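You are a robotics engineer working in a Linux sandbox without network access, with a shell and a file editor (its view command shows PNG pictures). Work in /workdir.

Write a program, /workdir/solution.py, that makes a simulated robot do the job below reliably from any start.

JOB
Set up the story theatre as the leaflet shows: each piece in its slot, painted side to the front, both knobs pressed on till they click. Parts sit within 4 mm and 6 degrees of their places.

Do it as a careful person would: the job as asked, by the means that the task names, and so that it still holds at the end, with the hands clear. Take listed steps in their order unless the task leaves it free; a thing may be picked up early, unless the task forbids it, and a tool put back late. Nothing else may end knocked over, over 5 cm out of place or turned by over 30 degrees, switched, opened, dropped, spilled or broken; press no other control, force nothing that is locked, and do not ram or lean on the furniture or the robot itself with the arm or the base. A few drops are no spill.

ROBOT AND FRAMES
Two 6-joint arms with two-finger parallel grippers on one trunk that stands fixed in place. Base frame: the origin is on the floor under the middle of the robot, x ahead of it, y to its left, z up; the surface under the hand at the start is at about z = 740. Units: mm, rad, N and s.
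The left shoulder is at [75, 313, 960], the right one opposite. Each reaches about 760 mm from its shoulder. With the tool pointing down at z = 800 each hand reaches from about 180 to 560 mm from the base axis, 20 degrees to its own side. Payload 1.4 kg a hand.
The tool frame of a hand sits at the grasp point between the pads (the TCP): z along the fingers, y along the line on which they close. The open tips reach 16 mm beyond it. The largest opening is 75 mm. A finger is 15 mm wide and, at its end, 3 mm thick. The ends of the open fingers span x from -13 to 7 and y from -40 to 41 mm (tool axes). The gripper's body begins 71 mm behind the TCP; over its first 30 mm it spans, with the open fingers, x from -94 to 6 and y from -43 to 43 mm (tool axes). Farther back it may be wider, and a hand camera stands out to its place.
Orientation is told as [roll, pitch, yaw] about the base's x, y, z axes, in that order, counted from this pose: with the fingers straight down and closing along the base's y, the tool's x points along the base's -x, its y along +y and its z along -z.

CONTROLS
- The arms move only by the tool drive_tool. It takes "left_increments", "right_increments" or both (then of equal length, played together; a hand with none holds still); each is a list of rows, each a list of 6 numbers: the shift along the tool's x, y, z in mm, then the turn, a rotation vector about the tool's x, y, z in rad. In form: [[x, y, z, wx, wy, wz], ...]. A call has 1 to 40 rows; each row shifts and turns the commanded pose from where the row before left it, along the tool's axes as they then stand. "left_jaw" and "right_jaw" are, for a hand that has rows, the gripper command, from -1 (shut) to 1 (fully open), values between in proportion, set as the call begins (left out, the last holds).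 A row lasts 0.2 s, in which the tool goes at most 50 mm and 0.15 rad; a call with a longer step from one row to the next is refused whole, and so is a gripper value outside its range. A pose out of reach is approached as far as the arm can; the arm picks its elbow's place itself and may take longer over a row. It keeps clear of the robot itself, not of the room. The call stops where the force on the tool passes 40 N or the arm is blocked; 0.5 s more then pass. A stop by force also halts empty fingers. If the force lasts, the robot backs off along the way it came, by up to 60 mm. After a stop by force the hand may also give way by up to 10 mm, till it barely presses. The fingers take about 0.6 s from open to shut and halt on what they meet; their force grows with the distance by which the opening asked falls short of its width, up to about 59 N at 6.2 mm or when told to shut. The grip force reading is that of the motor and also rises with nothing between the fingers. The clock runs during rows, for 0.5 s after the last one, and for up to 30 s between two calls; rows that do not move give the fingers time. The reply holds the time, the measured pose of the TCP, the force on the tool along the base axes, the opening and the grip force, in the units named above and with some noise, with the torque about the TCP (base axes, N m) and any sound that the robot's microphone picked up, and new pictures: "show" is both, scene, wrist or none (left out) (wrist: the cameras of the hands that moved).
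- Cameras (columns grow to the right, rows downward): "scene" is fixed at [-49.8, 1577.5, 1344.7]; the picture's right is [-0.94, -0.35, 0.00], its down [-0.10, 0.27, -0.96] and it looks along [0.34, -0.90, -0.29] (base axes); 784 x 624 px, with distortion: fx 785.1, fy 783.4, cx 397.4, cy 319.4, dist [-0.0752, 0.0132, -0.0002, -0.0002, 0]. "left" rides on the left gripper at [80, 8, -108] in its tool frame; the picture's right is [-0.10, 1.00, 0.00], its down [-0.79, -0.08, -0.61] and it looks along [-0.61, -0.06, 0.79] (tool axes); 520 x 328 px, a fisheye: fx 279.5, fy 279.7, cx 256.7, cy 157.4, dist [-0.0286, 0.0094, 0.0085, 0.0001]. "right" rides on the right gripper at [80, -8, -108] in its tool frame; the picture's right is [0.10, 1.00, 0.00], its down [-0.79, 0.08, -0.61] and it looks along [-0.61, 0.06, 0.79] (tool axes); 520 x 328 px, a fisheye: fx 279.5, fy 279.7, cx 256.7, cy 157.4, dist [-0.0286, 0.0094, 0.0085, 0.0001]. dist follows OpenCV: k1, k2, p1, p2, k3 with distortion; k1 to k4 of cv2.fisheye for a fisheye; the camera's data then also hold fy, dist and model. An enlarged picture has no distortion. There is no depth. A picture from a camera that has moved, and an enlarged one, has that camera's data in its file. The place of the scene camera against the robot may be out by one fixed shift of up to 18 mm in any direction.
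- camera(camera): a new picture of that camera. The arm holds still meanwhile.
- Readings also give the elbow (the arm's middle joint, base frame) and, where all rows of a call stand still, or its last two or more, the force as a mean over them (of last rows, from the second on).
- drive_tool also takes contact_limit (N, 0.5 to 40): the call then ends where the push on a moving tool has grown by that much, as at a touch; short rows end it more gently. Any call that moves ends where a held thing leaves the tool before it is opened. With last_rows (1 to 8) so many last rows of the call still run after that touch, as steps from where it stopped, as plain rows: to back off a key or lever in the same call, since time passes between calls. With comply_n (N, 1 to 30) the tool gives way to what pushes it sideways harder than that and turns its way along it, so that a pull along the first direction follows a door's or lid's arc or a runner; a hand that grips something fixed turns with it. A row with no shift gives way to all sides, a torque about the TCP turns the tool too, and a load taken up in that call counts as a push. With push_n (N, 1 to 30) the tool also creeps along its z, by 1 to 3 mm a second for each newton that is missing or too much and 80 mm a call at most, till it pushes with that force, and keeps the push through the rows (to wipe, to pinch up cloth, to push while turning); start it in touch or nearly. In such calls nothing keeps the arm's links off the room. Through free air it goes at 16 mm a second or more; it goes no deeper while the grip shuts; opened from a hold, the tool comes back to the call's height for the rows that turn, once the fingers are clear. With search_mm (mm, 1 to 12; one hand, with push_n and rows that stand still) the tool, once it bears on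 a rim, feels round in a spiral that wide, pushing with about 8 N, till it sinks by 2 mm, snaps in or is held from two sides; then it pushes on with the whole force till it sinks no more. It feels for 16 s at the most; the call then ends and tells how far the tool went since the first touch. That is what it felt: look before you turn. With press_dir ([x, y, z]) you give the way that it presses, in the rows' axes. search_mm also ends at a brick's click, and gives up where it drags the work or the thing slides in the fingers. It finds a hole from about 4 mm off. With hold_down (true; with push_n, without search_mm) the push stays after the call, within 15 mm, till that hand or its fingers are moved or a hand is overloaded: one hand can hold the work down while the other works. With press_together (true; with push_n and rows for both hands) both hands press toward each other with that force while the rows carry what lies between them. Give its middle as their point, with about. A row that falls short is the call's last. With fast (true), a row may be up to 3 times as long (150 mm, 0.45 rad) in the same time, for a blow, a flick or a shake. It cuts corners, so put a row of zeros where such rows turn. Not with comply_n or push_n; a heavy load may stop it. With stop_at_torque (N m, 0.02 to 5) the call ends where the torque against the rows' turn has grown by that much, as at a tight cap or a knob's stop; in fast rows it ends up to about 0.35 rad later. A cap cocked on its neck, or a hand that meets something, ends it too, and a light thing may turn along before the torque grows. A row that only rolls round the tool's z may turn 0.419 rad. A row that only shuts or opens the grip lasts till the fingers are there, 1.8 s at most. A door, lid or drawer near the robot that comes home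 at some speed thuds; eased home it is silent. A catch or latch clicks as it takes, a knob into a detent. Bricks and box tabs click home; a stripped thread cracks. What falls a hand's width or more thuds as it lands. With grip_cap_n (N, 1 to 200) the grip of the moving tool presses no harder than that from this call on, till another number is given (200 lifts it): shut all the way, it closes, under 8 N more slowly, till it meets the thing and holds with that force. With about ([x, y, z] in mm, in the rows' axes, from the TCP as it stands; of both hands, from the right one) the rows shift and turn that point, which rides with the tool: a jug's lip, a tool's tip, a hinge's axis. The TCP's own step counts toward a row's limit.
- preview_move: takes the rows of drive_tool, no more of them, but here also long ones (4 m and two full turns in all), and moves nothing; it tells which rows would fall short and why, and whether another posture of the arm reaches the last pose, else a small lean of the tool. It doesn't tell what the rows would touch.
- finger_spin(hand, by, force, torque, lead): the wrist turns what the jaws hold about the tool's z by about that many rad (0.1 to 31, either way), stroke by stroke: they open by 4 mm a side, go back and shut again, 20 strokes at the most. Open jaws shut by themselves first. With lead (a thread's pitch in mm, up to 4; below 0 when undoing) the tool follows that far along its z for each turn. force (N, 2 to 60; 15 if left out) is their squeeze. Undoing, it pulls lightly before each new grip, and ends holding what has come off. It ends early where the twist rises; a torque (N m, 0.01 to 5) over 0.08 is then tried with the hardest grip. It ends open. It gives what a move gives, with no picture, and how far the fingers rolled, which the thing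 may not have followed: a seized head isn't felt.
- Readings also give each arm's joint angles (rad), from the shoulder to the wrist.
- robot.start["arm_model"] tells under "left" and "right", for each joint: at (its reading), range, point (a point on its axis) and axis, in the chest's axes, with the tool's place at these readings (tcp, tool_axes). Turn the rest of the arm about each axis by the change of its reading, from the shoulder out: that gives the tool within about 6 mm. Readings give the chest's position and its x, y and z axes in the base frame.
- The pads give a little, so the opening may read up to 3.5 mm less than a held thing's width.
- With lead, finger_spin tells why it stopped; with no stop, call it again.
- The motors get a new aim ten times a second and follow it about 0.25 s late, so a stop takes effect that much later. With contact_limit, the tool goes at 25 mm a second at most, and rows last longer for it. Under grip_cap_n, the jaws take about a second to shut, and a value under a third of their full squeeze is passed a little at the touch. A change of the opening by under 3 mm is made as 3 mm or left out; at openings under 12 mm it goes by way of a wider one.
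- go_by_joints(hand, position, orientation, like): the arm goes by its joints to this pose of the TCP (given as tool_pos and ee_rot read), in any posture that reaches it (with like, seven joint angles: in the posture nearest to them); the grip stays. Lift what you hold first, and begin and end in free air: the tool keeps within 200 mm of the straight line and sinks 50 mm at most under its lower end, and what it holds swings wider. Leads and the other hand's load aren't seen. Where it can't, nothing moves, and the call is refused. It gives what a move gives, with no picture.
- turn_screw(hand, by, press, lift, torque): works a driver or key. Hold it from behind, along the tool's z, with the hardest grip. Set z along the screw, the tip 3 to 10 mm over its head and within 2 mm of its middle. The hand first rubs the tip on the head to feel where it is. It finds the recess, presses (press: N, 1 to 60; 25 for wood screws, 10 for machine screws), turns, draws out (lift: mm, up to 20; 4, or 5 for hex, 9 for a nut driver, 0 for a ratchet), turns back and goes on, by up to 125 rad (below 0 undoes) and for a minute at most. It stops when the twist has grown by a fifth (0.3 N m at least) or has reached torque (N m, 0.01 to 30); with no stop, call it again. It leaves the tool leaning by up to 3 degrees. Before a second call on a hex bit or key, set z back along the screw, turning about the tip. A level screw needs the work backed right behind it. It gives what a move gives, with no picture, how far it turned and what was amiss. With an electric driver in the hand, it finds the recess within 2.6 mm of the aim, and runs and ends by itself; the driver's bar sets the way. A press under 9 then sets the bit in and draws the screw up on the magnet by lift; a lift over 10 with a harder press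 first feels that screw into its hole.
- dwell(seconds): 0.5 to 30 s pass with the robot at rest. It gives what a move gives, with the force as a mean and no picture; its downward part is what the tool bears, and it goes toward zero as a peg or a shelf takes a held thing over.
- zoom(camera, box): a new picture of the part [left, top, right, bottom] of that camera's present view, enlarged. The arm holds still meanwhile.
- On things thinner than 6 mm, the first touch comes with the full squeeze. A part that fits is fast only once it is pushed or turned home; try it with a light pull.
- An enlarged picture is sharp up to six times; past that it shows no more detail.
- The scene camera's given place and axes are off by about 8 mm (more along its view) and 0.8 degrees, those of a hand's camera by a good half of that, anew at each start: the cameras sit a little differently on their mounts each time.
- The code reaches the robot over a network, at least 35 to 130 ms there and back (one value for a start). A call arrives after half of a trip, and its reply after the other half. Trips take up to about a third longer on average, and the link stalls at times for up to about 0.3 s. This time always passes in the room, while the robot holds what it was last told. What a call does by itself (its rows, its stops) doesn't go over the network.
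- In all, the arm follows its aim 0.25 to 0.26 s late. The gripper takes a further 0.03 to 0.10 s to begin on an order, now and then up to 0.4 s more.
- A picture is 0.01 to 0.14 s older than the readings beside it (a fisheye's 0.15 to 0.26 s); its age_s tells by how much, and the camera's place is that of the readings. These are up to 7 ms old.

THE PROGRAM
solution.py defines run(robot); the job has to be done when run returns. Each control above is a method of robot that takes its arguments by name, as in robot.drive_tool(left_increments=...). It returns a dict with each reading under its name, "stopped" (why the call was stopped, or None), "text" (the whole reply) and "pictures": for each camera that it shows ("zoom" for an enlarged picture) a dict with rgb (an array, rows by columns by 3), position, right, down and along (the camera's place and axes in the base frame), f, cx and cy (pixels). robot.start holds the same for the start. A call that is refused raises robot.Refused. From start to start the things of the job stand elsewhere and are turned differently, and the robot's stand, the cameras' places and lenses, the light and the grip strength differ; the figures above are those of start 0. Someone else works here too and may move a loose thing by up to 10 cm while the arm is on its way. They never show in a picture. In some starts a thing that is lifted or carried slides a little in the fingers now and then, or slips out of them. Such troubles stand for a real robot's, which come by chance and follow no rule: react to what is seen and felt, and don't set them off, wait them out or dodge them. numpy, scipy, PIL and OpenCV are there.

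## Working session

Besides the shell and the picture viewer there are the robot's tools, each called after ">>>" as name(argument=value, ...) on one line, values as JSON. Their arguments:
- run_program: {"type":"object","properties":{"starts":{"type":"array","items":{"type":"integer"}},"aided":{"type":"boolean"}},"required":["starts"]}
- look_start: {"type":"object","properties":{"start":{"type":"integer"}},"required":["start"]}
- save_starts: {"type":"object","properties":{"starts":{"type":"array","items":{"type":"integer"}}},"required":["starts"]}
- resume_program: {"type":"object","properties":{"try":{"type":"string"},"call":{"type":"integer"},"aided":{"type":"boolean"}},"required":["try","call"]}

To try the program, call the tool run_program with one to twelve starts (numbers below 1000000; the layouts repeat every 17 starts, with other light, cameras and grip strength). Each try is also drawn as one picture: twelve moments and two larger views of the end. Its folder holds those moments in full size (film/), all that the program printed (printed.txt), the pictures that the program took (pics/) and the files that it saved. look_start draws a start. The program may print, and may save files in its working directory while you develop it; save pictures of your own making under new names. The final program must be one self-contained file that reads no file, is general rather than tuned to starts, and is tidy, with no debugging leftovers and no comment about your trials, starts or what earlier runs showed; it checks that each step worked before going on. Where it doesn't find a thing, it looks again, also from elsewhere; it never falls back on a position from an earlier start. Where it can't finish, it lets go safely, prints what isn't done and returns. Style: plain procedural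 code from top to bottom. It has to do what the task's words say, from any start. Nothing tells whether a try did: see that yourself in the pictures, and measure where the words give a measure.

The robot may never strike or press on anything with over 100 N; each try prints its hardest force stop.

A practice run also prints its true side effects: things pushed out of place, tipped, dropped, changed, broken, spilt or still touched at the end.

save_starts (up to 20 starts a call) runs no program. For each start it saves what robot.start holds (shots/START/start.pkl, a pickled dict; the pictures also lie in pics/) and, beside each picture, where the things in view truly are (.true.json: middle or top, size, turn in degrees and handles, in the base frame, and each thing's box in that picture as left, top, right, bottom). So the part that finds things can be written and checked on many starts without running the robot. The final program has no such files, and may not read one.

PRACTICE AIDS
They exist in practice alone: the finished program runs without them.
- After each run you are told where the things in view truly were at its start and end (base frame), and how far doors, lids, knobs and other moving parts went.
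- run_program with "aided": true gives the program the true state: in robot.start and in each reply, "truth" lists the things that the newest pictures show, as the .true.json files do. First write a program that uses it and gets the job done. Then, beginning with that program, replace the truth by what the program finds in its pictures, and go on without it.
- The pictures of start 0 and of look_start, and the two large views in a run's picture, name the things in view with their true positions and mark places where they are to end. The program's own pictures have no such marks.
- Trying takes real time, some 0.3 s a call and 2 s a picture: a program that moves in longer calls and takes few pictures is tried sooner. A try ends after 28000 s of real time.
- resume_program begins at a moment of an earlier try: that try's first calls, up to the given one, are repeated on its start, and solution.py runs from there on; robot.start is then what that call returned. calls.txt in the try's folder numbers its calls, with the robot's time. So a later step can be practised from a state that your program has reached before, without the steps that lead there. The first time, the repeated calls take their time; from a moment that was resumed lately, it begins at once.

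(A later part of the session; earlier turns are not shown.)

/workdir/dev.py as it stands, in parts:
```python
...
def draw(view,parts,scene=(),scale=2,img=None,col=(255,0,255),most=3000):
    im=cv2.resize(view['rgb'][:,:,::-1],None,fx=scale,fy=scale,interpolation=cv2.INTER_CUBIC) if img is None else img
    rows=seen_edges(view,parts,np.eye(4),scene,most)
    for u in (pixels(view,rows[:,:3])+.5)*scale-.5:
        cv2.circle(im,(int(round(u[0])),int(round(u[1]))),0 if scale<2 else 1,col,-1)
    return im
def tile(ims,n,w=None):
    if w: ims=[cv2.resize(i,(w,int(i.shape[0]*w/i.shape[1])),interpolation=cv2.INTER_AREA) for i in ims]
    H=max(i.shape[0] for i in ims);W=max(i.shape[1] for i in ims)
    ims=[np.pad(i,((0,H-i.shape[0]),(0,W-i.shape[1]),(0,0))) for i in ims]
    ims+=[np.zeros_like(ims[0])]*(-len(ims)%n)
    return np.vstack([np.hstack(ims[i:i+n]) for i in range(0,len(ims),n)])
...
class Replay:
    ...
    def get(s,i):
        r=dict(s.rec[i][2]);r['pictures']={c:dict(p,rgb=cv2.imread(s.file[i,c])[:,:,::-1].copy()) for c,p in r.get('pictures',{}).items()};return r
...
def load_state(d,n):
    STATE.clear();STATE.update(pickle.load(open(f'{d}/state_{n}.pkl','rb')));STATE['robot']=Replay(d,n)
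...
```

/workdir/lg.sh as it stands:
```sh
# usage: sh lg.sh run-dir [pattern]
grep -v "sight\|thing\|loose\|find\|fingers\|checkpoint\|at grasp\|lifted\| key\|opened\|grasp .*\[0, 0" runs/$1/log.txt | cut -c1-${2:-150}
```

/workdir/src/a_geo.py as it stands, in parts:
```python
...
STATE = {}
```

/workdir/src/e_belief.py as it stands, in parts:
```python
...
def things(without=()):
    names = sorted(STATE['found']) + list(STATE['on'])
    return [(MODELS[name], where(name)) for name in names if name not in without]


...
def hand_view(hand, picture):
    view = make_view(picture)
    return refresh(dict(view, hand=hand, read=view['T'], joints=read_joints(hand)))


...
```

>>> run_program(starts=[8,11,12,1,27,37])

```text
start 8: the program ran to its end; ended at 61 s after 30 calls; force stops 0; side effects: none; picture: runs/015_start8/film.png
truly, at the start (base frame, mm): theatre stage middle [570.0, -38.0, 751.0], turned 179.0 degrees; toy sheep middle [385.0, 347.0, 767.0], turned -97.0 degrees; toy duck middle [376.0, 269.0, 766.0], turned -97.0 degrees; toy hare middle [367.0, 195.0, 773.0], turned -97.0 degrees; apple tree middle [456.0, 346.0, 797.0], turned -97.0 degrees; meadow gate middle [446.0, 262.0, 774.0], turned -97.0 degrees; toy barn middle [436.0, 178.0, 788.0], turned -97.0 degrees; meadow backdrop middle [605.0, 243.0, 812.0], turned -97.0 degrees; left stage curtain middle [531.0, 302.0, 810.0], turned -97.0 degrees; right stage curtain middle [519.0, 203.0, 810.0], turned -97.0 degrees; stage arch middle [388.0, -40.0, 760.0], turned 91.0 degrees; stage pillar middle [550.0, -324.0, 829.0], turned -89.0 degrees; stage pillar middle [551.0, -404.0, 829.0], turned -89.0 degrees; round knob middle [410.0, -325.0, 757.0], turned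 -89.0 degrees; round knob middle [425.0, -410.0, 757.0], turned 40.0 degrees; theatre tray middle [480.0, -330.0, 750.0], turned -89.0 degrees
truly, at the end (base frame, mm): theatre stage middle [570.0, -38.0, 751.0], turned 179.0 degrees; toy sheep middle [385.0, 347.0, 767.0], turned -97.0 degrees; toy duck middle [376.0, 269.0, 766.0], turned -97.0 degrees; toy hare middle [367.0, 195.0, 773.0], turned -97.0 degrees; apple tree middle [456.0, 346.0, 797.0], turned -97.0 degrees; meadow gate middle [446.0, 262.0, 774.0], turned -97.0 degrees; toy barn middle [436.0, 178.0, 788.0], turned -97.0 degrees; meadow backdrop middle [605.0, 243.0, 812.0], turned -97.0 degrees; left stage curtain middle [531.0, 302.0, 810.0], turned -97.0 degrees; right stage curtain middle [519.0, 203.0, 810.0], turned -97.0 degrees; stage arch middle [384.0, -41.0, 760.0], turned 90.0 degrees; stage pillar middle [550.0, -324.0, 829.0], turned -89.0 degrees; stage pillar middle [551.0, -404.0, 829.0], turned -89.0 degrees; round knob middle [410.0, -325.0, 757.0], turned -89.0 degrees; round knob middle [425.0, -410.0, 757.0], turned 40.0 degrees; theatre tray middle [480.0, -330.0, 750.0], turned -89.0 degrees
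arch_aside()
    ~~~~~~~~~~~~~~^^
  File "solution.py", line 1556, in set_arch_aside
    take(hand, 'arch', grasp['G'])
    ~~~~^^^^^^^^^^^^^^^^^^^^^^^^^^
  File "solution.py", line 1232, in take
    raise Trouble(f'the grip on the {name} is wrong')
<run_path>.Trouble: the grip on the arch is wrong

calls 30 sim 60.7 real 54 cpu 6

start 11: the program ran to its end; ended at 115 s after 57 calls; force stops 0; side effects: none; picture: runs/015_start11/film.png
truly, at the start (base frame, mm): theatre stage middle [546.0, 81.0, 751.0], turned -8.0 degrees; toy sheep middle [398.0, 417.0, 767.0], turned -84.0 degrees; toy duck middle [406.0, 339.0, 766.0], turned -84.0 degrees; toy hare middle [414.0, 265.0, 773.0], turned -84.0 degrees; apple tree middle [467.0, 432.0, 797.0], turned -84.0 degrees; meadow gate middle [476.0, 348.0, 774.0], turned -84.0 degrees; toy barn middle [484.0, 263.0, 788.0], turned -84.0 degrees; meadow backdrop middle [635.0, 364.0, 812.0], turned -84.0 degrees; left stage curtain middle [550.0, 405.0, 810.0], turned -84.0 degrees; right stage curtain middle [560.0, 306.0, 810.0], turned -84.0 degrees; stage arch middle [550.0, -130.0, 766.0], turned -14.0 degrees; stage pillar middle [599.0, -220.0, 829.0], turned -104.0 degrees; stage pillar middle [580.0, -297.0, 829.0], turned -104.0 degrees; round knob middle [464.0, -186.0, 757.0], turned -104.0 degrees; round knob middle [444.0, -264.0, 757.0], turned -104.0 degrees; scenery board middle [521.0, 352.0, 748.0], turned -84.0 degrees
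truly, at the end (base frame, mm): theatre stage middle [358.0, 72.0, 751.0], turned -112.0 degrees; toy sheep middle [436.0, 388.0, 767.0], turned -70.0 degrees; toy duck middle [462.0, 314.0, 766.0], turned -70.0 degrees; toy hare middle [487.0, 244.0, 773.0], turned -70.0 degrees; apple tree middle [499.0, 419.0, 797.0], turned -71.0 degrees; meadow gate middle [528.0, 339.0, 774.0], turned -70.0 degrees; toy barn middle [556.0, 259.0, 788.0], turned -70.0 degrees; meadow backdrop middle [679.0, 392.0, 812.0], turned -70.0 degrees; left stage curtain middle [586.0, 413.0, 810.0], turned -70.0 degrees; right stage curtain middle [620.0, 319.0, 810.0], turned -71.0 degrees; stage arch middle [542.0, -140.0, 766.0], turned -10.0 degrees; stage pillar middle [597.0, -227.0, 829.0], turned -100.0 degrees; stage pillar middle [582.0, -306.0, 829.0], turned -100.0 degrees; round knob middle [459.0, -201.0, 757.0], turned -100.0 degrees; round knob middle [445.0, -280.0, 757.0], turned -100.0 degrees; theatre tray middle [527.0, -219.0, 750.0], turned -100.0 degrees
e(hand, name, G)
    ~~~~^^^^^^^^^^^^^^^
  File "solution.py", line 1218, in take
    check_part(hand, name)
    ~~~~~~~~~~^^^^^^^^^^^^
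  File "solution.py", line 1205, in check_part
    raise Trouble(f'the {parent} was not where it had been')
<run_path>.Trouble: the board was not where it had been

calls 57 sim 115.0 real 120 cpu 8

start 12: the program ran to its end; ended at 854 s after 435 calls; force stops 0; side effects: none; picture: runs/015_start12/film.png
truly, at the start (base frame, mm): theatre stage middle [480.0, -55.0, 751.0], turned 98.0 degrees; toy sheep middle [393.0, 330.0, 767.0], turned -84.0 degrees; toy duck middle [401.0, 252.0, 766.0], turned -84.0 degrees; toy hare middle [410.0, 178.0, 773.0], turned -84.0 degrees; apple tree middle [461.0, 346.0, 797.0], turned -84.0 degrees; meadow gate middle [471.0, 261.0, 774.0], turned -84.0 degrees; toy barn middle [480.0, 177.0, 788.0], turned -84.0 degrees; meadow backdrop middle [630.0, 279.0, 812.0], turned -84.0 degrees; left stage curtain middle [545.0, 320.0, 810.0], turned -84.0 degrees; right stage curtain middle [556.0, 221.0, 810.0], turned -84.0 degrees; stage arch middle [532.0, -301.0, 766.0], turned 5.0 degrees; stage pillar middle [608.0, -370.0, 829.0], turned -85.0 degrees; stage pillar middle [614.0, -449.0, 829.0], turned -85.0 degrees; round knob middle [468.0, -381.0, 757.0], turned -85.0 degrees; round knob middle [472.0, -437.0, 757.0], turned -108.0 degrees; theatre tray middle [538.0, -380.0, 750.0], turned -85.0 degrees
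truly, at the end (base frame, mm): theatre stage middle [369.0, -48.0, 751.0], turned -91.0 degrees; toy sheep middle [354.0, 2.0, 773.0], turned -91.0 degrees; toy duck middle [353.0, -49.0, 772.0], turned -91.0 degrees; toy hare middle [352.0, -96.0, 779.0], turned -91.0 degrees; apple tree middle [392.0, 19.0, 803.0], turned -91.0 degrees; meadow gate middle [391.0, -47.0, 780.0], turned -91.0 degrees; toy barn middle [389.0, -115.0, 794.0], turned -91.0 degrees; meadow backdrop middle [429.0, -50.0, 818.0], turned -92.0 degrees; left stage curtain middle [315.0, 42.0, 816.0], turned -92.0 degrees; right stage curtain middle [310.0, -136.0, 816.0], turned -91.0 degrees; stage arch middle [532.0, -301.0, 766.0], turned 5.0 degrees; stage pillar middle [608.0, -370.0, 829.0], turned -85.0 degrees; stage pillar middle [614.0, -449.0, 829.0], turned -85.0 degrees; round knob middle [468.0, -381.0, 757.0], turned -85.0 degrees; round knob middle [472.0, -437.0, 757.0], turned -108.0 degrees; scenery board middle [490.0, 272.0, 748.0], turned -89.0 degrees
ke(hand, name, G)
    ~~~~^^^^^^^^^^^^^^^
  File "solution.py", line 1223, in take
    check_part(hand, name)
    ~~~~~~~~~~^^^^^^^^^^^^
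  File "solution.py", line 1205, in check_part
    raise Trouble(f'the {parent} was not where it had been')
<run_path>.Trouble: the tray was not where it had been

calls 435 sim 853.9 real 1034 cpu 34

start 1: the program ran to its end; ended at 77 s after 40 calls; force stops 0; side effects: none; picture: runs/015_start1/film.png
truly, at the start (base frame, mm): theatre stage middle [358.0, -138.0, 751.0], turned 0.0 degrees; toy sheep middle [230.0, 281.0, 767.0], turned -84.0 degrees; toy duck middle [237.0, 203.0, 766.0], turned -84.0 degrees; toy hare middle [245.0, 129.0, 773.0], turned -84.0 degrees; apple tree middle [298.0, 296.0, 797.0], turned -84.0 degrees; meadow gate middle [307.0, 212.0, 774.0], turned -84.0 degrees; toy barn middle [315.0, 127.0, 788.0], turned -84.0 degrees; meadow backdrop middle [466.0, 228.0, 812.0], turned -84.0 degrees; left stage curtain middle [381.0, 270.0, 810.0], turned -84.0 degrees; right stage curtain middle [392.0, 170.0, 810.0], turned -84.0 degrees; stage arch middle [361.0, -342.0, 766.0], turned -10.0 degrees; stage pillar middle [418.0, -427.0, 829.0], turned -100.0 degrees; stage pillar middle [404.0, -506.0, 829.0], turned -100.0 degrees; round knob middle [280.0, -404.0, 757.0], turned -100.0 degrees; round knob middle [256.0, -443.0, 757.0], turned -52.0 degrees; scenery board middle [352.0, 216.0, 748.0], turned -84.0 degrees
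truly, at the end (base frame, mm): theatre stage middle [358.0, -138.0, 751.0], turned 0.0 degrees; toy sheep middle [230.0, 281.0, 767.0], turned -84.0 degrees; toy duck middle [237.0, 203.0, 766.0], turned -84.0 degrees; toy hare middle [245.0, 129.0, 773.0], turned -84.0 degrees; apple tree middle [298.0, 296.0, 797.0], turned -84.0 degrees; meadow gate middle [307.0, 212.0, 774.0], turned -84.0 degrees; toy barn middle [315.0, 127.0, 788.0], turned -84.0 degrees; meadow backdrop middle [466.0, 228.0, 812.0], turned -84.0 degrees; left stage curtain middle [381.0, 270.0, 810.0], turned -84.0 degrees; right stage curtain middle [392.0, 170.0, 810.0], turned -84.0 degrees; stage arch middle [361.0, -342.0, 766.0], turned -10.0 degrees; stage pillar middle [418.0, -427.0, 829.0], turned -100.0 degrees; stage pillar middle [404.0, -506.0, 829.0], turned -100.0 degrees; round knob middle [280.0, -404.0, 757.0], turned -100.0 degrees; round knob middle [256.0, -443.0, 757.0], turned -52.0 degrees; scenery board middle [352.0, 216.0, 748.0], turned -84.0 degrees
", line 1649, in body
    start_belief(robot);survey();checkpoint('survey')
                        ~~~~~~^^
  File "solution.py", line 1123, in survey
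    note(STATE['edge'], {n: dg(untwist(where(n)))[[0, 1, 5]].round() for n in (*CARRIERS, 'arch', *KNOBS)})
         ~~~~~^^^^^^^^
KeyError: 'edge'

calls 40 sim 76.7 real 73 cpu 9

start 27: the program ran to its end; ended at 612 s after 302 calls; force stops 0; side effects: theatre backdrop is still touched; picture: runs/015_start27/film.png
truly, at the start (base frame, mm): theatre stage middle [380.0, 89.0, 751.0], turned 34.0 degrees; toy sheep middle [312.0, 553.0, 767.0], turned -105.0 degrees; toy duck middle [292.0, 478.0, 766.0], turned -105.0 degrees; toy hare middle [273.0, 406.0, 773.0], turned -105.0 degrees; apple tree middle [382.0, 543.0, 797.0], turned -105.0 degrees; meadow gate middle [360.0, 461.0, 774.0], turned -105.0 degrees; toy barn middle [338.0, 379.0, 788.0], turned -105.0 degrees; meadow backdrop middle [515.0, 420.0, 812.0], turned -105.0 degrees; left stage curtain middle [450.0, 489.0, 810.0], turned -105.0 degrees; right stage curtain middle [425.0, 393.0, 810.0], turned -105.0 degrees; stage arch middle [411.0, -134.0, 766.0], turned 0.0 degrees; stage pillar middle [481.0, -209.0, 829.0], turned -90.0 degrees; stage pillar middle [481.0, -289.0, 829.0], turned -90.0 degrees; round knob middle [333.0, -178.0, 757.0], turned 28.0 degrees; round knob middle [341.0, -289.0, 757.0], turned -90.0 degrees; scenery board middle [404.0, 450.0, 748.0], turned -105.0 degrees
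truly, at the end (base frame, mm): theatre stage middle [289.0, 89.0, 751.0], turned -85.0 degrees; toy sheep middle [269.0, 136.0, 773.0], turned -85.0 degrees; toy duck middle [273.0, 86.0, 772.0], turned -85.0 degrees; toy hare middle [277.0, 40.0, 779.0], turned -84.0 degrees; apple tree middle [304.0, 158.0, 804.0], turned -85.0 degrees; meadow gate middle [311.0, 93.0, 780.0], turned -85.0 degrees; toy barn middle [317.0, 26.0, 794.0], turned -85.0 degrees; meadow backdrop middle [325.0, 318.0, 983.0], turned -3.0 degrees; left stage curtain middle [431.0, 441.0, 810.0], turned -92.0 degrees; right stage curtain middle [428.0, 341.0, 810.0], turned -92.0 degrees; stage arch middle [411.0, -134.0, 766.0], turned 0.0 degrees; stage pillar middle [481.0, -209.0, 829.0], turned -90.0 degrees; stage pillar middle [481.0, -289.0, 829.0], turned -90.0 degrees; round knob middle [333.0, -178.0, 757.0], turned 28.0 degrees; round knob middle [341.0, -289.0, 757.0], turned -90.0 degrees; scenery board middle [394.0, 392.0, 748.0], turned -92.0 degrees
ll
    fit_tab(hand, name)
    ~~~~~~~^^^^^^^^^^^^
  File "solution.py", line 1377, in fit_tab
    measure(hand, name)
    ~~~~~~~^^^^^^^^^^^^
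  File "solution.py", line 1300, in measure
    raise Trouble('the stage was not where it had been')
<run_path>.Trouble: the stage was not where it had been

calls 302 sim 611.7 real 769 cpu 32

start 37: the program ran to its end; ended at 36 s after 18 calls; force stops 0; side effects: none; picture: runs/015_start37/film.png
truly, at the start (base frame, mm): theatre stage middle [318.0, 9.0, 751.0], turned -173.0 degrees; toy sheep middle [262.0, 484.0, 767.0], turned -100.0 degrees; toy duck middle [248.0, 407.0, 766.0], turned -100.0 degrees; toy hare middle [234.0, 333.0, 773.0], turned -100.0 degrees; apple tree middle [332.0, 479.0, 797.0], turned -100.0 degrees; meadow gate middle [317.0, 395.0, 774.0], turned -100.0 degrees; toy barn middle [302.0, 312.0, 788.0], turned -100.0 degrees; meadow backdrop middle [474.0, 366.0, 812.0], turned -100.0 degrees; left stage curtain middle [405.0, 430.0, 810.0], turned -100.0 degrees; right stage curtain middle [387.0, 332.0, 810.0], turned -100.0 degrees; stage arch middle [347.0, -188.0, 766.0], turned 0.0 degrees; stage pillar middle [417.0, -264.0, 829.0], turned -90.0 degrees; stage pillar middle [416.0, -344.0, 829.0], turned -90.0 degrees; round knob middle [277.0, -262.0, 757.0], turned -90.0 degrees; round knob middle [276.0, -342.0, 757.0], turned -90.0 degrees; theatre tray middle [347.0, -268.0, 750.0], turned -90.0 degrees
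truly, at the end (base frame, mm): theatre stage middle [318.0, 9.0, 751.0], turned -173.0 degrees; toy sheep middle [262.0, 484.0, 767.0], turned -100.0 degrees; toy duck middle [248.0, 407.0, 766.0], turned -100.0 degrees; toy hare middle [234.0, 333.0, 773.0], turned -100.0 degrees; apple tree middle [332.0, 479.0, 797.0], turned -100.0 degrees; meadow gate middle [317.0, 395.0, 774.0], turned -100.0 degrees; toy barn middle [302.0, 312.0, 788.0], turned -100.0 degrees; meadow backdrop middle [474.0, 366.0, 812.0], turned -100.0 degrees; left stage curtain middle [405.0, 430.0, 810.0], turned -100.0 degrees; right stage curtain middle [387.0, 332.0, 810.0], turned -100.0 degrees; stage arch middle [347.0, -188.0, 766.0], turned 0.0 degrees; stage pillar middle [417.0, -264.0, 829.0], turned -90.0 degrees; stage pillar middle [416.0, -344.0, 829.0], turned -90.0 degrees; round knob middle [277.0, -262.0, 757.0], turned -90.0 degrees; round knob middle [276.0, -342.0, 757.0], turned -90.0 degrees; scenery board middle [361.0, 387.0, 748.0], turned -100.0 degrees
", line 1649, in body
    start_belief(robot);survey();checkpoint('survey')
                        ~~~~~~^^
  File "solution.py", line 1123, in survey
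    note(STATE['edge'], {n: dg(untwist(where(n)))[[0, 1, 5]].round() for n in (*CARRIERS, 'arch', *KNOBS)})
         ~~~~~^^^^^^^^
KeyError: 'edge'

calls 18 sim 35.7 real 36 cpu 5
```

```bash
cd /workdir && tail -n +18 runs/015_start8/log.txt | head -24 | cut -c1-200; echo ======; sh lg.sh 015_start12 | head -150
```

```text
[18] sight r stage 1.0
[18] loose r arch 0.82 [386.06 -34.69 739.98]
[18] loose r left knob 0.93 [ 429.44 -406.18  746.06]
[18] loose r left knob 0.96 [ 413.01 -320.25  746.04]
[18] loose r right knob 0.93 [ 429.44 -406.18  746.06]
[18] loose r right knob 0.96 [ 413.03 -320.27  746.04]
[18] (292.0, 0.0) {'stage': array([ 569.,  -29., -180.]), 'board': array([485., 265., -96.]), 'tray': array([ 483., -325.,  -88.]), 'arch': array([386., -35.,  92.]), 'left knob': array([ 413., -320.,
[18] checkpoint survey
[18] working place [373.86 -26.48 -89.9 ]
[18] grasp right arch [1.68, -12, 0.0, 0.45, 0.45]
[21] sight r board 0.95
[21] sight r stage 1.0
[21] sight r tray 0.0
[21] thing arch 0.78 [ 2.72 -1.91  0.08 -0.09 -0.08  0.29]
[24] sight r board 0.99
[24] sight r stage 1.0
[24] sight r tray 0.0
[24] thing arch 0.67 [-0.06  0.16  0.01  0.06 -0.01 -0.05]
[27] at grasp [ 1.02  1.04  2.01 -0.13  0.    0.35]
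[28] shut 20.9 [ 0.97  1.65  1.08 -0.41  0.23  0.35]
[30] Traceback (most recent call last):
  File "solution.py", line 1634, in dev_run
    try: body(Recorder(robot))
         ~~~~^^^^^^^^^^^^^^^^^
======
[22] (292.0, 0.0) {'stage': array([482., -50.,  99.]), 'board': array([513., 272., -83.]), 'tray': array([ 542., -374.,  -84.]), 'arch': array([ 539.,
[22] working place [374.   -40.23 -90.05]
[22] way stage 51 18.83
[22] pinch right [-63.77  41.     8.27  23.49  -0.   178.46] 29.6 9 51 51
[30] over [-1.04  1.49  0.12 -0.37 -0.02  0.16]
[32] in [ 0.84 -1.36 -0.27 -0.03  0.26 -0.2 ] None
[33] pinched 29.2
[35] slid [-2.25 -3.64  1.23 -0.87  0.22 -0.31] [-3.72 -3.12 -2.56] None
[38] now [372.77 -38.8  -90.25] [374.   -40.23 269.98]
[38] grasp left hare [1.66, -12, 0.0, 0.45, 0.44]
[38] grasp right hare [1.5, -42, 0.0, 0.39, 0.42]
[46] shut 7.1 [-1.59 -0.08 -0.32  0.03 -0.02 -0.02]
[52] measured hare [ 0.06 -0.4  22.73 -0.06  0.07 -0.07]
[57] corner (1, -1) 18.0 [-0.21  0.81  0.18  0.2  -0.03  0.25]
[64] pressed [ 2.12 -1.33  0.77 -0.65 -0.48 -0.26] [-4.11  5.68  7.89] None
[66] measured hare [-0.05 -0.06  0.04 -0.7  -0.23  0.15]
[69] placed hare [ 0.07 -0.15  0.35 -0.49 -0.28  0.41]
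[69] grasp left duck [1.66, -12, 0.0, 0.44, 0.44]
[77] shut 7.1 [-0.07 -0.41 -0.59 -0.15 -0.14 -0.18]
[83] measured duck [ 1.11  3.23 26.54  0.72  0.18 -0.18]
[88] corner (-1, 1) 18.0 [ 0.8   0.58 -0.32  0.12 -0.15 -0.08]
[95] pressed [ 1.07 -0.22 -0.17 -0.03 -0.22  0.49] [-4.32  4.91  7.95] None
[97] measured duck [-0.25  0.07  0.16  0.05  0.21  0.83]
[100] placed duck [-0.41  0.02  0.31 -0.21  0.08  0.78]
[100] grasp left sheep [1.66, -12, 0.0, 0.45, 0.44]
[108] shut 7.5 [-0.07  0.1   0.57 -0.37 -0.11 -0.5 ]
[114] measured sheep [-3.17 -5.22 26.16 -0.83  1.09 -0.33]
[119] corner (-1, 1) 18.0 [ 0.07 -0.43 -0.93 -0.28 -0.05  0.12]
[126] pressed [ 1.22 -0.68 -0.12  0.36 -0.29  0.16] [-4.38  4.49  8.02] None
[128] measured sheep [-0.23  0.08  0.01  0.17 -0.38  0.55]
[131] placed sheep [-0.46  0.03  0.37 -0.18 -0.27  0.56]
[131] grasp left barn [1.55, -24, 0.0, 0.42, 0.39]
[141] shut 7.1 [ 0.55  0.28  0.44 -0.03  0.25 -0.3 ]
[148] measured barn [-3.88  4.33 31.22  0.62 -0.06  0.22]
[152] corner (1, -1) 18.0 [-0.06  0.21  0.16  0.16 -0.1   0.13]
[160] measured barn [ 0.93  4.87 12.09  1.43  0.14  0.03]
[166] corner (1, -1) 18.0 [ 1.95  2.36  1.75  0.56 -0.2   0.29]
[174] measured barn [ 1.49  5.37 12.21  1.77  0.37  0.28]
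[178] corner (1, -1) 12.6 [-0.12 -0.26  0.84 -0.32 -0.18 -0.25]
[186] measured barn [12.53  6.52 12.7   2.14 -2.36 -0.39]
[190] corner (1, -1) 12.6 [-0.22 -0.79 -0.77  0.13  0.24 -0.09]
[198] measured barn [ 5.88 -1.03 12.01  0.92 -0.6  -0.15]
[204] corner (-1, 1) 12.6 [ 4.11  3.18  3.65  0.6  -0.83 -0.25]
[207]    TEXT left hand out of reach, approached as far as the arm can: row 6 (row 6: the arm can't take that pose from this posture; short by 1.0 mm 
[211] pressed [ 0.81 -1.96 -1.69 -0.27 -0.63  0.31] [-3.79  7.46 15.95] None
[213] measured barn [ 0.15  0.2   0.17 -0.18  0.14  0.53]
[217] placed barn [-0.36  0.09  0.21 -0.23  0.04  0.21]
[217] grasp left gate [1.6, -12, 0.0, 0.44, 0.38]
[225] shut 7.1 [ 0.32  0.59  0.06 -0.12  0.16  0.23]
[232] measured gate [-1.48  1.57 27.32  0.01  0.43  0.01]
[236] corner (-1, -1) 18.0 [-0.33  0.11  0.03  0.23  0.02  0.01]
[244] measured gate [ 1.52  2.76 12.14  1.17  0.02  1.34]
[249] corner (-1, -1) 18.0 [ 0.36  0.33  0.92  0.18 -0.04 -0.17]
[257] measured gate [ 1.78  3.15 12.11  1.13 -0.09  1.43]
[261] corner (-1, -1) 12.6 [ 0.34  0.3   1.16 -0.   -0.27 -0.36]
[268] pressed [ 0.68 -0.62 -1.57 -0.11 -0.02  0.12] [-5.25  5.98 11.04] None
[270] measured gate [ 0.31 -0.12  0.1  -0.   -0.13  0.23]
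[274] placed gate [ 0.05 -0.06  0.42 -0.22 -0.09  0.44]
[274] grasp left tree [1.63, -12, 0.0, 0.45, 0.4]
[282] shut 7.1 [-1.33 -0.31  0.12  0.04 -0.29  0.13]
[289] measured tree [-4.79 -3.35 24.61 -0.45  1.01 -0.06]
[293] corner (-1, -1) 18.0 [ 0.88  0.75  0.6   0.14 -0.05  0.13]
[300] pressed [ 1.57 -1.49 -1.8  -0.38 -0.23 -0.12] [-5.6   4.79  6.94] None
[302] measured tree [-0.    0.13 -0.14 -0.29 -0.17  0.12]
[306] placed tree [-0.03  0.1   0.28 -0.51  0.11  0.08]
[306] way board 16 25.0
[306] pinch left [ -3.85 -80.    11.27   0.   -15.     0.  ] 61.6 6 16 16
[313] over [ 0.7   0.06  0.72  0.07 -0.24  0.07]
[315] in [-0.52  1.75 -2.78 -0.24 -0.19  0.07] None
[316] pinched 60.9
[317] slid [ 1.48  5.66 -0.27  1.18 -0.48  0.27] [ 4.92 -0.9   0.1 ] None
[320] now [380.65 307.49 -84.93] [372.   310.   275.02]
[320] grasp left backdrop [1.18, -30, -0.3, 0.21, 0.21]
[326] shut 7.5 [ 1.68  0.57 -0.57  0.17  0.01  0.11]
[332] measured backdrop [-8.95 -1.3  25.98  0.25  1.58  0.62]
[337] corner (-1, 1) 12.6 [-0.43 -3.11 -2.84 -0.46  0.11 -0.16]
[344] pressed [ 3.95 -1.11 -0.43  0.04 -0.97 -0.08] [-4.93  4.89  5.81] None
[346] measured backdrop [-0.06  0.46  0.01 -0.06  0.21  0.12]
[350] placed backdrop [-0.27  0.18  0.3   0.01 -0.1  -0.13]
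[350] grasp left left curtain [1.66, -12, 0.0, 0.45, 0.44]
[358] shut 7.1 [ 0.46 -0.14  0.17 -0.03  0.35 -0.02]
[364] measured left curtain [-3.25  6.22 28.84  1.43  1.11  0.43]
[368] corner (1, -1) 18.0 [-0.5  -0.41  0.23  0.26  0.06 -0.05]
[375] pressed [ 1.12 -2.79  0.02 -0.67 -0.53 -0.07] [-4.34  4.38  6.68] None
[377] measured left curtain [-0.27  0.1   0.3  -0.64 -0.58 -0.21]
[380] placed left curtain [-0.17  0.04  0.6  -0.64 -0.27 -0.4 ]
[380] grasp left right curtain [1.64, -18, 0.0, 0.45, 0.44]
[388] shut 7.1 [ 0.11  0.34  0.88  0.2  -0.27 -0.22]
[397] measured right curtain [ 0.44  1.99 30.4   0.19 -0.39 -0.03]
[401] corner (1, -1) 18.0 [-0.79  0.67 -0.43  0.15  0.13  0.17]
[408] pressed [ 0.99 -0.27  1.39 -0.24 -0.39 -0.02] [-5.16  8.99  6.1 ] None
[410] measured right curtain [ 0.21  0.11  0.32 -0.17 -0.32 -0.07]
[413] placed right curtain [-0.02  0.02  0.72  0.13 -0.25 -0.33]
[413] way board 14 10.19
[413] pinch left [ -3.85 -80.    11.27   0.   -15.     0.  ] 61.6 6 14 14
[420] over [ 0.6   0.43  0.54 -0.06  0.   -0.1 ]
[422] in [-0.07  0.06 -1.18  0.33 -0.01 -0.19] None
[423] pinched 60.9
[424] slid [ -7.07 -17.99  -7.43  -3.5    0.68   1.61] [-8.79  1.38  1.01] None
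[427] now [484.86 280.44 -87.61] [499.81 272.21 -90.01]
[427] grasp right left pillar [1.54, -30, 0.0, 0.45, 0.41]
[435] Traceback (most recent call last):
  File "solution.py", line 1634, in dev_run
    try: body(Recorder(robot))
         ~~~~^^^^^^^^^^^^^^^^^
  File "solution.py", line 1653, in body
                         ~~~~~~~^^^^^^
  File "solution.py", line 1592, in install
    take(hand, name, G)
    ~~~~^^^^^^^^^^^^^^^
  File "solution.py", line 1223, in take
    check_part(hand, name)
    ~~~~~~~~~~^^^^^^^^^^^^
  File "solution.py", line 1205, in check_part
    raise Trouble(f'the {parent} was not where it had been')
<run_path>.Trouble: the tray was not where it had been
```

```bash
cd /workdir && awk -F'[][]' '$2>=148 && $2<=270' runs/015_start12/log.txt | grep "key\|corner\|measured" | cut -c1-120; tail -n 32 runs/015_start12/log.txt | head -8;  echo; sh lg.sh 015_start27 | grep -v "grasp\|shut" | tail -52 | head -42
```

```text
[148] measured barn [-3.88  4.33 31.22  0.62 -0.06  0.22]
[152] corner (1, -1) 18.0 [-0.06  0.21  0.16  0.16 -0.1   0.13]
[153]  key [ 1.25  5.11 -0.3 ] [18.59  5.42 -0.84] [ 0.88 -1.53  0.61] None
[154]  key [-1.94  4.44 -2.46] [18.61  7.6  -1.38] [-7.3 11.9  3.7] None
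[155]  key [-1.58  6.5  -1.29] [19.37  2.58 -0.3 ] [ 1.6 -4.1  6. ] None
[156]  key [-3.85  3.04 -1.36] [21.21  0.14 -0.24] [ 4.2 -1.8  4.7] None
[157]  key [-4.05  3.31  0.05] [ 2.37 -0.4  -0.08] [-6.9  9.7  4.5] None
[158]  key [-3.25  4.71  0.28] [ 1.49 -0.31  0.04] [-7.   9.3  4. ] None
[160] measured barn [ 0.93  4.87 12.09  1.43  0.14  0.03]
[166] corner (1, -1) 18.0 [ 1.95  2.36  1.75  0.56 -0.2   0.29]
[167]  key [ 1.71  5.12 -2.81] [18.62  5.69 -0.82] [ 0.38 -0.28  2.66] None
[168]  key [-1.97  4.77 -2.22] [18.73  8.49 -1.3 ] [-3.1  8.9  5. ] None
[169]  key [-1.72  6.93 -0.64] [19.47  3.13 -0.16] [ 1.  -2.8  6.2] None
[170]  key [-3.9   3.71 -0.95] [22.09  0.72  0.12] [ 5.1 -1.8  6.2] None
[171]  key [-4.22  3.78  0.06] [ 2.86 -0.04 -0.02] [-6.6  8.8  4.2] None
[172]  key [-3.57  5.3   0.34] [1.78 0.24 0.18] [-7.9  8.9  5.2] None
[174] measured barn [ 1.49  5.37 12.21  1.77  0.37  0.28]
[178] corner (1, -1) 12.6 [-0.12 -0.26  0.84 -0.32 -0.18 -0.25]
[179]  key [1.91 4.8  0.21] [12.88  3.73 -0.68] [ 3.93 -4.57  0.03] None
[180]  key [-13.64   7.95  -1.07] [13.92  4.51 -1.02] [-6.6 11.5  4.2] None
[181]  key [-13.87   9.64  -0.15] [14.63  0.8  -0.37] [ 3.4 -5.3  5.1] None
[182]  key [-15.38   6.22   0.63] [17.49 -1.95 -0.24] [ 6.5 -5.3  4.6] None
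[183]  key [-12.77   6.51   1.42] [ 3.47 -2.59 -0.52] [-6.6  6.5  3.8] None
[184]  key [-12.93   7.45   1.54] [ 2.04 -2.52 -0.39] [-7.6  6.7  3.8] None
[186] measured barn [12.53  6.52 12.7   2.14 -2.36 -0.39]
[190] corner (1, -1) 12.6 [-0.22 -0.79 -0.77  0.13  0.24 -0.09]
[191]  key [ 1.42  4.95 -0.34] [13.15  3.92 -0.46] [ 2.51 -3.15  0.24] None
[192]  key [-3.04  4.02 -1.46] [13.42  7.4  -0.86] [-5.3 10.9  4.6] None
[193]  key [-3.29  4.73 -0.51] [13.51  3.49 -0.26] [ 2.3 -4.   5.1] None
[194]  key [-4.34  1.82 -0.28] [17.08  0.89 -0.02] [ 8.1 -3.2  3.1] None
[195]  key [-6.73 -1.16  0.36] [ 2.44 -0.58 -0.21] [ 1.9 -1.6  5.8] None
[196]  key [-5.77  0.02  0.08] [ 0.88 -0.66 -0.22] [-9.2  8.7  3.1] None
[198] measured barn [ 5.88 -1.03 12.01  0.92 -0.6  -0.15]
[204] corner (-1, 1) 12.6 [ 4.11  3.18  3.65  0.6  -0.83 -0.25]
[205]  key [ 5.5   1.62 -1.14] [-12.48  -4.56  -0.55] [-2.66  2.23  1.55] None
[206]  key [-0.87 -0.07 -4.27] [-12.78  -8.41  -0.82] [ 7.8 -9.6  1.7] None
[207]  key [-2.54  0.77 -5.07] [-12.8   -4.33  -0.68] [-6.8  5.   4.4] None
[208]  key [-2.45 -2.16 -4.43] [-15.13  -2.19  -0.2 ] [-4.9  2.7  4.3] None
[209]  key [ -0.46  -0.45 -10.14] [-1.04 -1.27 -0.52] [ 6.3 -7.   2.3] None
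[210]  key [  1.03   1.27 -10.54] [ 0.77 -1.49 -0.73] [ 6.3 -6.   5.9] None
[213] measured barn [ 0.15  0.2   0.17 -0.18  0.14  0.53]
[232] measured gate [-1.48  1.57 27.32  0.01  0.43  0.01]
[236] corner (-1, -1) 18.0 [-0.33  0.11  0.03  0.23  0.02  0.01]
[237]  key [ 2.92  4.39 -3.34] [18.23 -6.    1.1 ] [-0.66  0.33  4.03] None
[238]  key [ 1.35  5.31 -3.43] [18.15 -8.19  1.52] [-1.5 -6.7  8.2] None
[239]  key [ 0.56  5.86 -2.21] [18.44 -2.68  0.7 ] [-5.3  5.1  3.3] None
[240]  key [ 2.12  2.37 -1.77] [20.88 -0.9   0.22] [ 3.5 -4.9  4.7] None
[241]  key [ 1.39  2.44 -0.48] [2.19 0.22 1.15] [-3.9  3.9  4.5] None
[242]  key [ 1.24  2.88 -0.45] [ 1.07 -0.06  1.39] [-7.8  6.3  3.4] None
[244] measured gate [ 1.52  2.76 12.14  1.17  0.02  1.34]
[249] corner (-1, -1) 18.0 [ 0.36  0.33  0.92  0.18 -0.04 -0.17]
[250]  key [ 5.08  5.44 -2.05] [18.44 -6.25  0.83] [-0.91  1.62  2.11] None
[251]  key [ 2.62  7.45 -2.51] [18.8  -8.92  1.48] [-3.1 -3.7  5. ] None
[252]  key [ 2.71  7.13 -1.94] [18.63 -3.32  0.6 ] [-5.4  4.8  3. ] None
[253]  key [ 2.42  1.63 -1.99] [21.01 -1.04  0.3 ] [ 3.8 -3.   5.9] None
[254]  key [ 2.27  2.1  -0.32] [2.17 0.04 1.15] [-6.7  7.3  3.6] None
[255]  key [ 1.34  3.14 -0.43] [ 1.05 -0.01  1.39] [-7.   7.7  4.4] None
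[257] measured gate [ 1.78  3.15 12.11  1.13 -0.09  1.43]
[261] corner (-1, -1) 12.6 [ 0.34  0.3   1.16 -0.   -0.27 -0.36]
[262]  key [ 4.82  4.65 -0.14] [12.87 -4.77  0.18] [-0.17  0.65  1.36] None
[263]  key [ 0.5   5.52 -2.54] [12.78 -7.26  0.23] [ 0.3 -6.3  5.8] None
[264]  key [-1.65  6.83 -1.89] [13.28 -2.8  -0.38] [-5.6  4.5  4.6] None
[265]  key [ 0.9   2.47 -1.75] [16.52 -0.66 -0.92] [ 4.8 -4.1  4.1] None
[266]  key [ 0.96 -0.78 -8.1 ] [ 2.48  0.47 -0.01] [-6.2  7.4  1. ] None
[267]  key [ -0.07   0.42 -10.98] [0.8  0.67 0.29] [-7.7  8.   1.3] None
[270] measured gate [ 0.31 -0.12  0.1  -0.   -0.13  0.23]
[422] sight l board 0.99
[422] in [-0.07  0.06 -1.18  0.33 -0.01 -0.19] None
[423] pinched 60.9
[424] slid [ -7.07 -17.99  -7.43  -3.5    0.68   1.61] [-8.79  1.38  1.01] None
[427] sight l board 0.99
[427] now [484.86 280.44 -87.61] [499.81 272.21 -90.01]
[427] checkpoint board back
[427] grasp left left pillar [0, 0, 0, 0, 0]

[102] pressed [ 0.19  0.85  7.14  0.65  0.16 -0.04] [-2.44  3.42  8.  ] None
[104] measured duck [-0.81  0.36  7.24  0.26 -1.42  0.21]
[105] pressed [-1.99  1.46 -0.39  0.67  0.69 -0.24] [-3.91  1.99  9.32] None
[107] measured duck [-0.55  0.14 -0.01  0.58  1.16 -0.6 ]
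[111] placed duck [-0.2   0.04  0.57  0.13  1.53 -0.51]
[126] measured sheep [-1.24  2.16 26.94  0.9   3.21 -0.33]
[131] corner (-1, 1) 18.0 [-0.56  0.29 -0.77 -0.15 -0.06  0.08]
[138] pressed [-1.86  1.23  0.27  0.37  0.37 -0.21] [-3.71  2.04  7.8 ] None
[140] measured sheep [-0.39  0.05  0.14 -0.19 -0.96 -0.18]
[144] placed sheep [ 0.13 -0.03 -0.02 -0.64 -0.38 -0.29]
[158] measured barn [ 0.38 -0.89 28.81  0.55  0.07 -0.27]
[162] corner (-1, 1) 18.0 [ 0.3  -0.04 -0.77 -0.11 -0.04 -0.01]
[169] pressed [ 1.1   1.75 -0.63  0.78 -0.48 -0.01] [-4.42  3.74  8.14] None
[171] measured barn [-0.29  0.2  -0.04  0.66 -0.11  0.02]
[174] placed barn [-0.64  0.33  0.22  0.23  0.16  0.25]
[188] measured gate [-2.6  -4.52 29.98 -0.65  0.71 -0.1 ]
[192] corner (-1, 1) 18.0 [-0.32 -0.89 -0.87 -0.35 -0.03  0.  ]
[199] pressed [ 0.21  0.67 -0.79  0.39 -0.21  0.21] [-3.71  2.26  7.65] None
[201] measured gate [-0.21  0.08  0.12  0.35 -0.11  0.09]
[204] placed gate [-0.36  0.03  0.5  -0.05 -0.12  0.02]
[217] measured tree [-4.54  2.65 31.37  0.64  0.82 -0.41]
[220] corner (-1, 1) 18.0 [ 0.39  0.06  0.56 -0.04 -0.1  -0.06]
[227] pressed [ 3.12 -0.59 -0.5   0.08 -0.57  0.19] [-3.85  2.77  8.58] None
[229] measured tree [ 0.67 -0.11  0.36 -0.03 -0.59  0.46]
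[233] placed tree [ 0.66  0.84  0.43  0.53 -0.57  0.65]
[248] measured backdrop [-0.5   3.29 28.12  0.2   0.95 -0.09]
[253] corner (-1, 1) 12.6 [ 1.19  1.48  2.08  0.2  -0.11 -0.08]
[261] measured backdrop [-6.02  3.85 12.68  0.3   0.41  0.32]
[267] corner (-1, 1) 12.6 [-0.65 -1.66 -1.81 -0.59  0.06 -0.02]
[275] measured backdrop [-4.41  9.25 12.54  1.88  0.34  0.49]
[281] corner (1, 1) 12.6 [ 0.62 -0.44 -0.8  -0.06 -0.03 -0.3 ]
[288] pressed [  1.94   8.01 -11.29   1.99  -0.19  -0.44] [-0.65  3.87 10.04] None
[290] measured backdrop [-0.69 22.6  -9.59  2.98  0.31  0.12]
[291] pressed [  1.5   19.06 -10.15   3.61  -0.11  -0.09] [ 0.73  5.5  11.67] None
[293] measured backdrop [-0.13 22.7  -9.79  4.17  0.22  0.14]
[294] pressed [  4.86  11.59 -10.08   2.28  -0.82  -0.55] [ 3.07  4.75 13.97] None
[302] Traceback (most recent call last):
  File "solution.py", line 1634, in dev_run
    try: body(Recorder(robot))
         ~~~~^^^^^^^^^^^^^^^^^
  File "solution.py", line 1651, in body
                       ~~~~~~~^^^^^^
```

```bash
cd /workdir && sh lg.sh 015_start11 220 | head -30; tail -n 25 runs/015_start12/log.txt | head -8; grep -n "tray" runs/015_start12/log.txt | head -20; cat > t3.py <<'E'
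exec(open('dev.py').read())
d='runs/015_start12';load_state(d,427);R=STATE['robot']
ims=[]
for i in range(427,436):
    n,k,r=R.rec[i-1];print(i,n)
    if n=='drive_tool': STATE['reply']=r
    elif i>427:
        h=k['camera'];v=hand_view(h,R.get(i-1)['pictures'][h]);ims.append(draw(v,things(),scale=1.25))
cv2.imwrite('v/a.png',tile(ims[:4],2))
E
python3 t3.py
```

```text
[23] (304.0, 0.0) {'stage': array([561.,  79.,  -8.]), 'board': array([536., 350., -84.]), 'tray': array([ 546., -213., -104.]), 'arch': array([ 565., -134.,  166.]), 'left knob': array([ 460., -269.,   -0.]), 'right kno
[23] way board 5 25.0
[23] pinch left [  0.   -45.    25.27  23.49  -0.   178.46] 8 40.0 5 5
[31] over [-0.07 -0.87  1.06  0.2  -0.12 -0.06]
[33] in [-1.15 -2.52 -2.72  0.27 -0.11 -0.21] None
[34] pinched 7.2
[35] slid [10.7  -2.74  0.83 -0.17 -2.37  0.01] [-5.76 -4.41  3.68] None
[38] now [535.23 373.59 -85.45] [535.9  386.31 275.8 ]
[38] working place [ 375.13   65.56 -113.68]
[38] way stage 46 -9.14
[38] pinch left [ -7.02  41.     8.46   0.   -24.     0.  ] 29.6 9 46 46
[44] over [-0.7   0.01 -0.56 -0.02 -0.3   0.2 ]
[44]    TEXT stopped in row 9 (left hand): the force on the tool changed by as much as was asked; the commanded pose now lies on the row's line, as far along as the tool got
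[46] in [-0.07 -0.85  0.39  0.04 -0.24  0.29] stopped in row 9 (left hand): the force on the tool changed by as much as was asked; the commanded pose now lies on the row's line, as far along as the tool got
[47] pinched 29.2
[49] slid [-1.47 -2.05  0.39 -0.77  1.05  1.09] [-7.62  3.97  0.26] None
[52] now [ 372.49   69.07 -112.1 ] [375.13  65.56 246.34]
[52] grasp left hare [1.66, -12, 0.0, 0.45, 0.44]
[57] Traceback (most recent call last):
  File "solution.py", line 1634, in dev_run
    try: body(Recorder(robot))
         ~~~~^^^^^^^^^^^^^^^^^
  File "solution.py", line 1651, in body
                       ~~~~~~~^^^^^^
  File "solution.py", line 1592, in install
    take(hand, name, G)
    ~~~~^^^^^^^^^^^^^^^
  File "solution.py", line 1218, in take
    check_part(hand, name)
    ~~~~~~~~~~^^^^^^^^^^^^
[427] grasp left left pillar [0, 0, 0, 0, 0]
[427] grasp right left pillar [1.54, -30, 0.0, 0.45, 0.41]
[429] sight r tray 0.56
[429] thing left pillar 0.86 [ 0.13 -0.01 -0.18  0.21  0.02  0.05]
[432] sight r tray 0.37
[435] sight r stage 0.86
[435] sight r board 0.96
[435] find r tray [0.46, 0.32, 0.6, 0.28]
11:[12] find r tray [0.45, 0.39, 0.81, 0.45]
13:[14] sight r tray 0.8
15:[16] sight r tray 0.69
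17:[18] sight r tray 0.77
25:[20] sight r tray 0.76
28:[22] sight l tray 0.78
32:[22] (292.0, 0.0) {'stage': array([482., -50.,  99.]), 'board': array([513., 272., -83.]), 'tray': array([ 542., -374.,  -84.]), 'arch': array([ 539., -259.,    5.]), 'left knob': array([ 475., -375.,   -0.]), 'right knob': array([ 479., -431.,   -0.])}
435:[429] sight r tray 0.56
437:[432] sight r tray 0.37
440:[435] find r tray [0.46, 0.32, 0.6, 0.28]
456:<run_path>.Trouble: the tray was not where it had been
427 camera
428 drive_tool
429 camera
430 drive_tool
431 drive_tool
432 camera
433 drive_tool
434 drive_tool
435 camera
```

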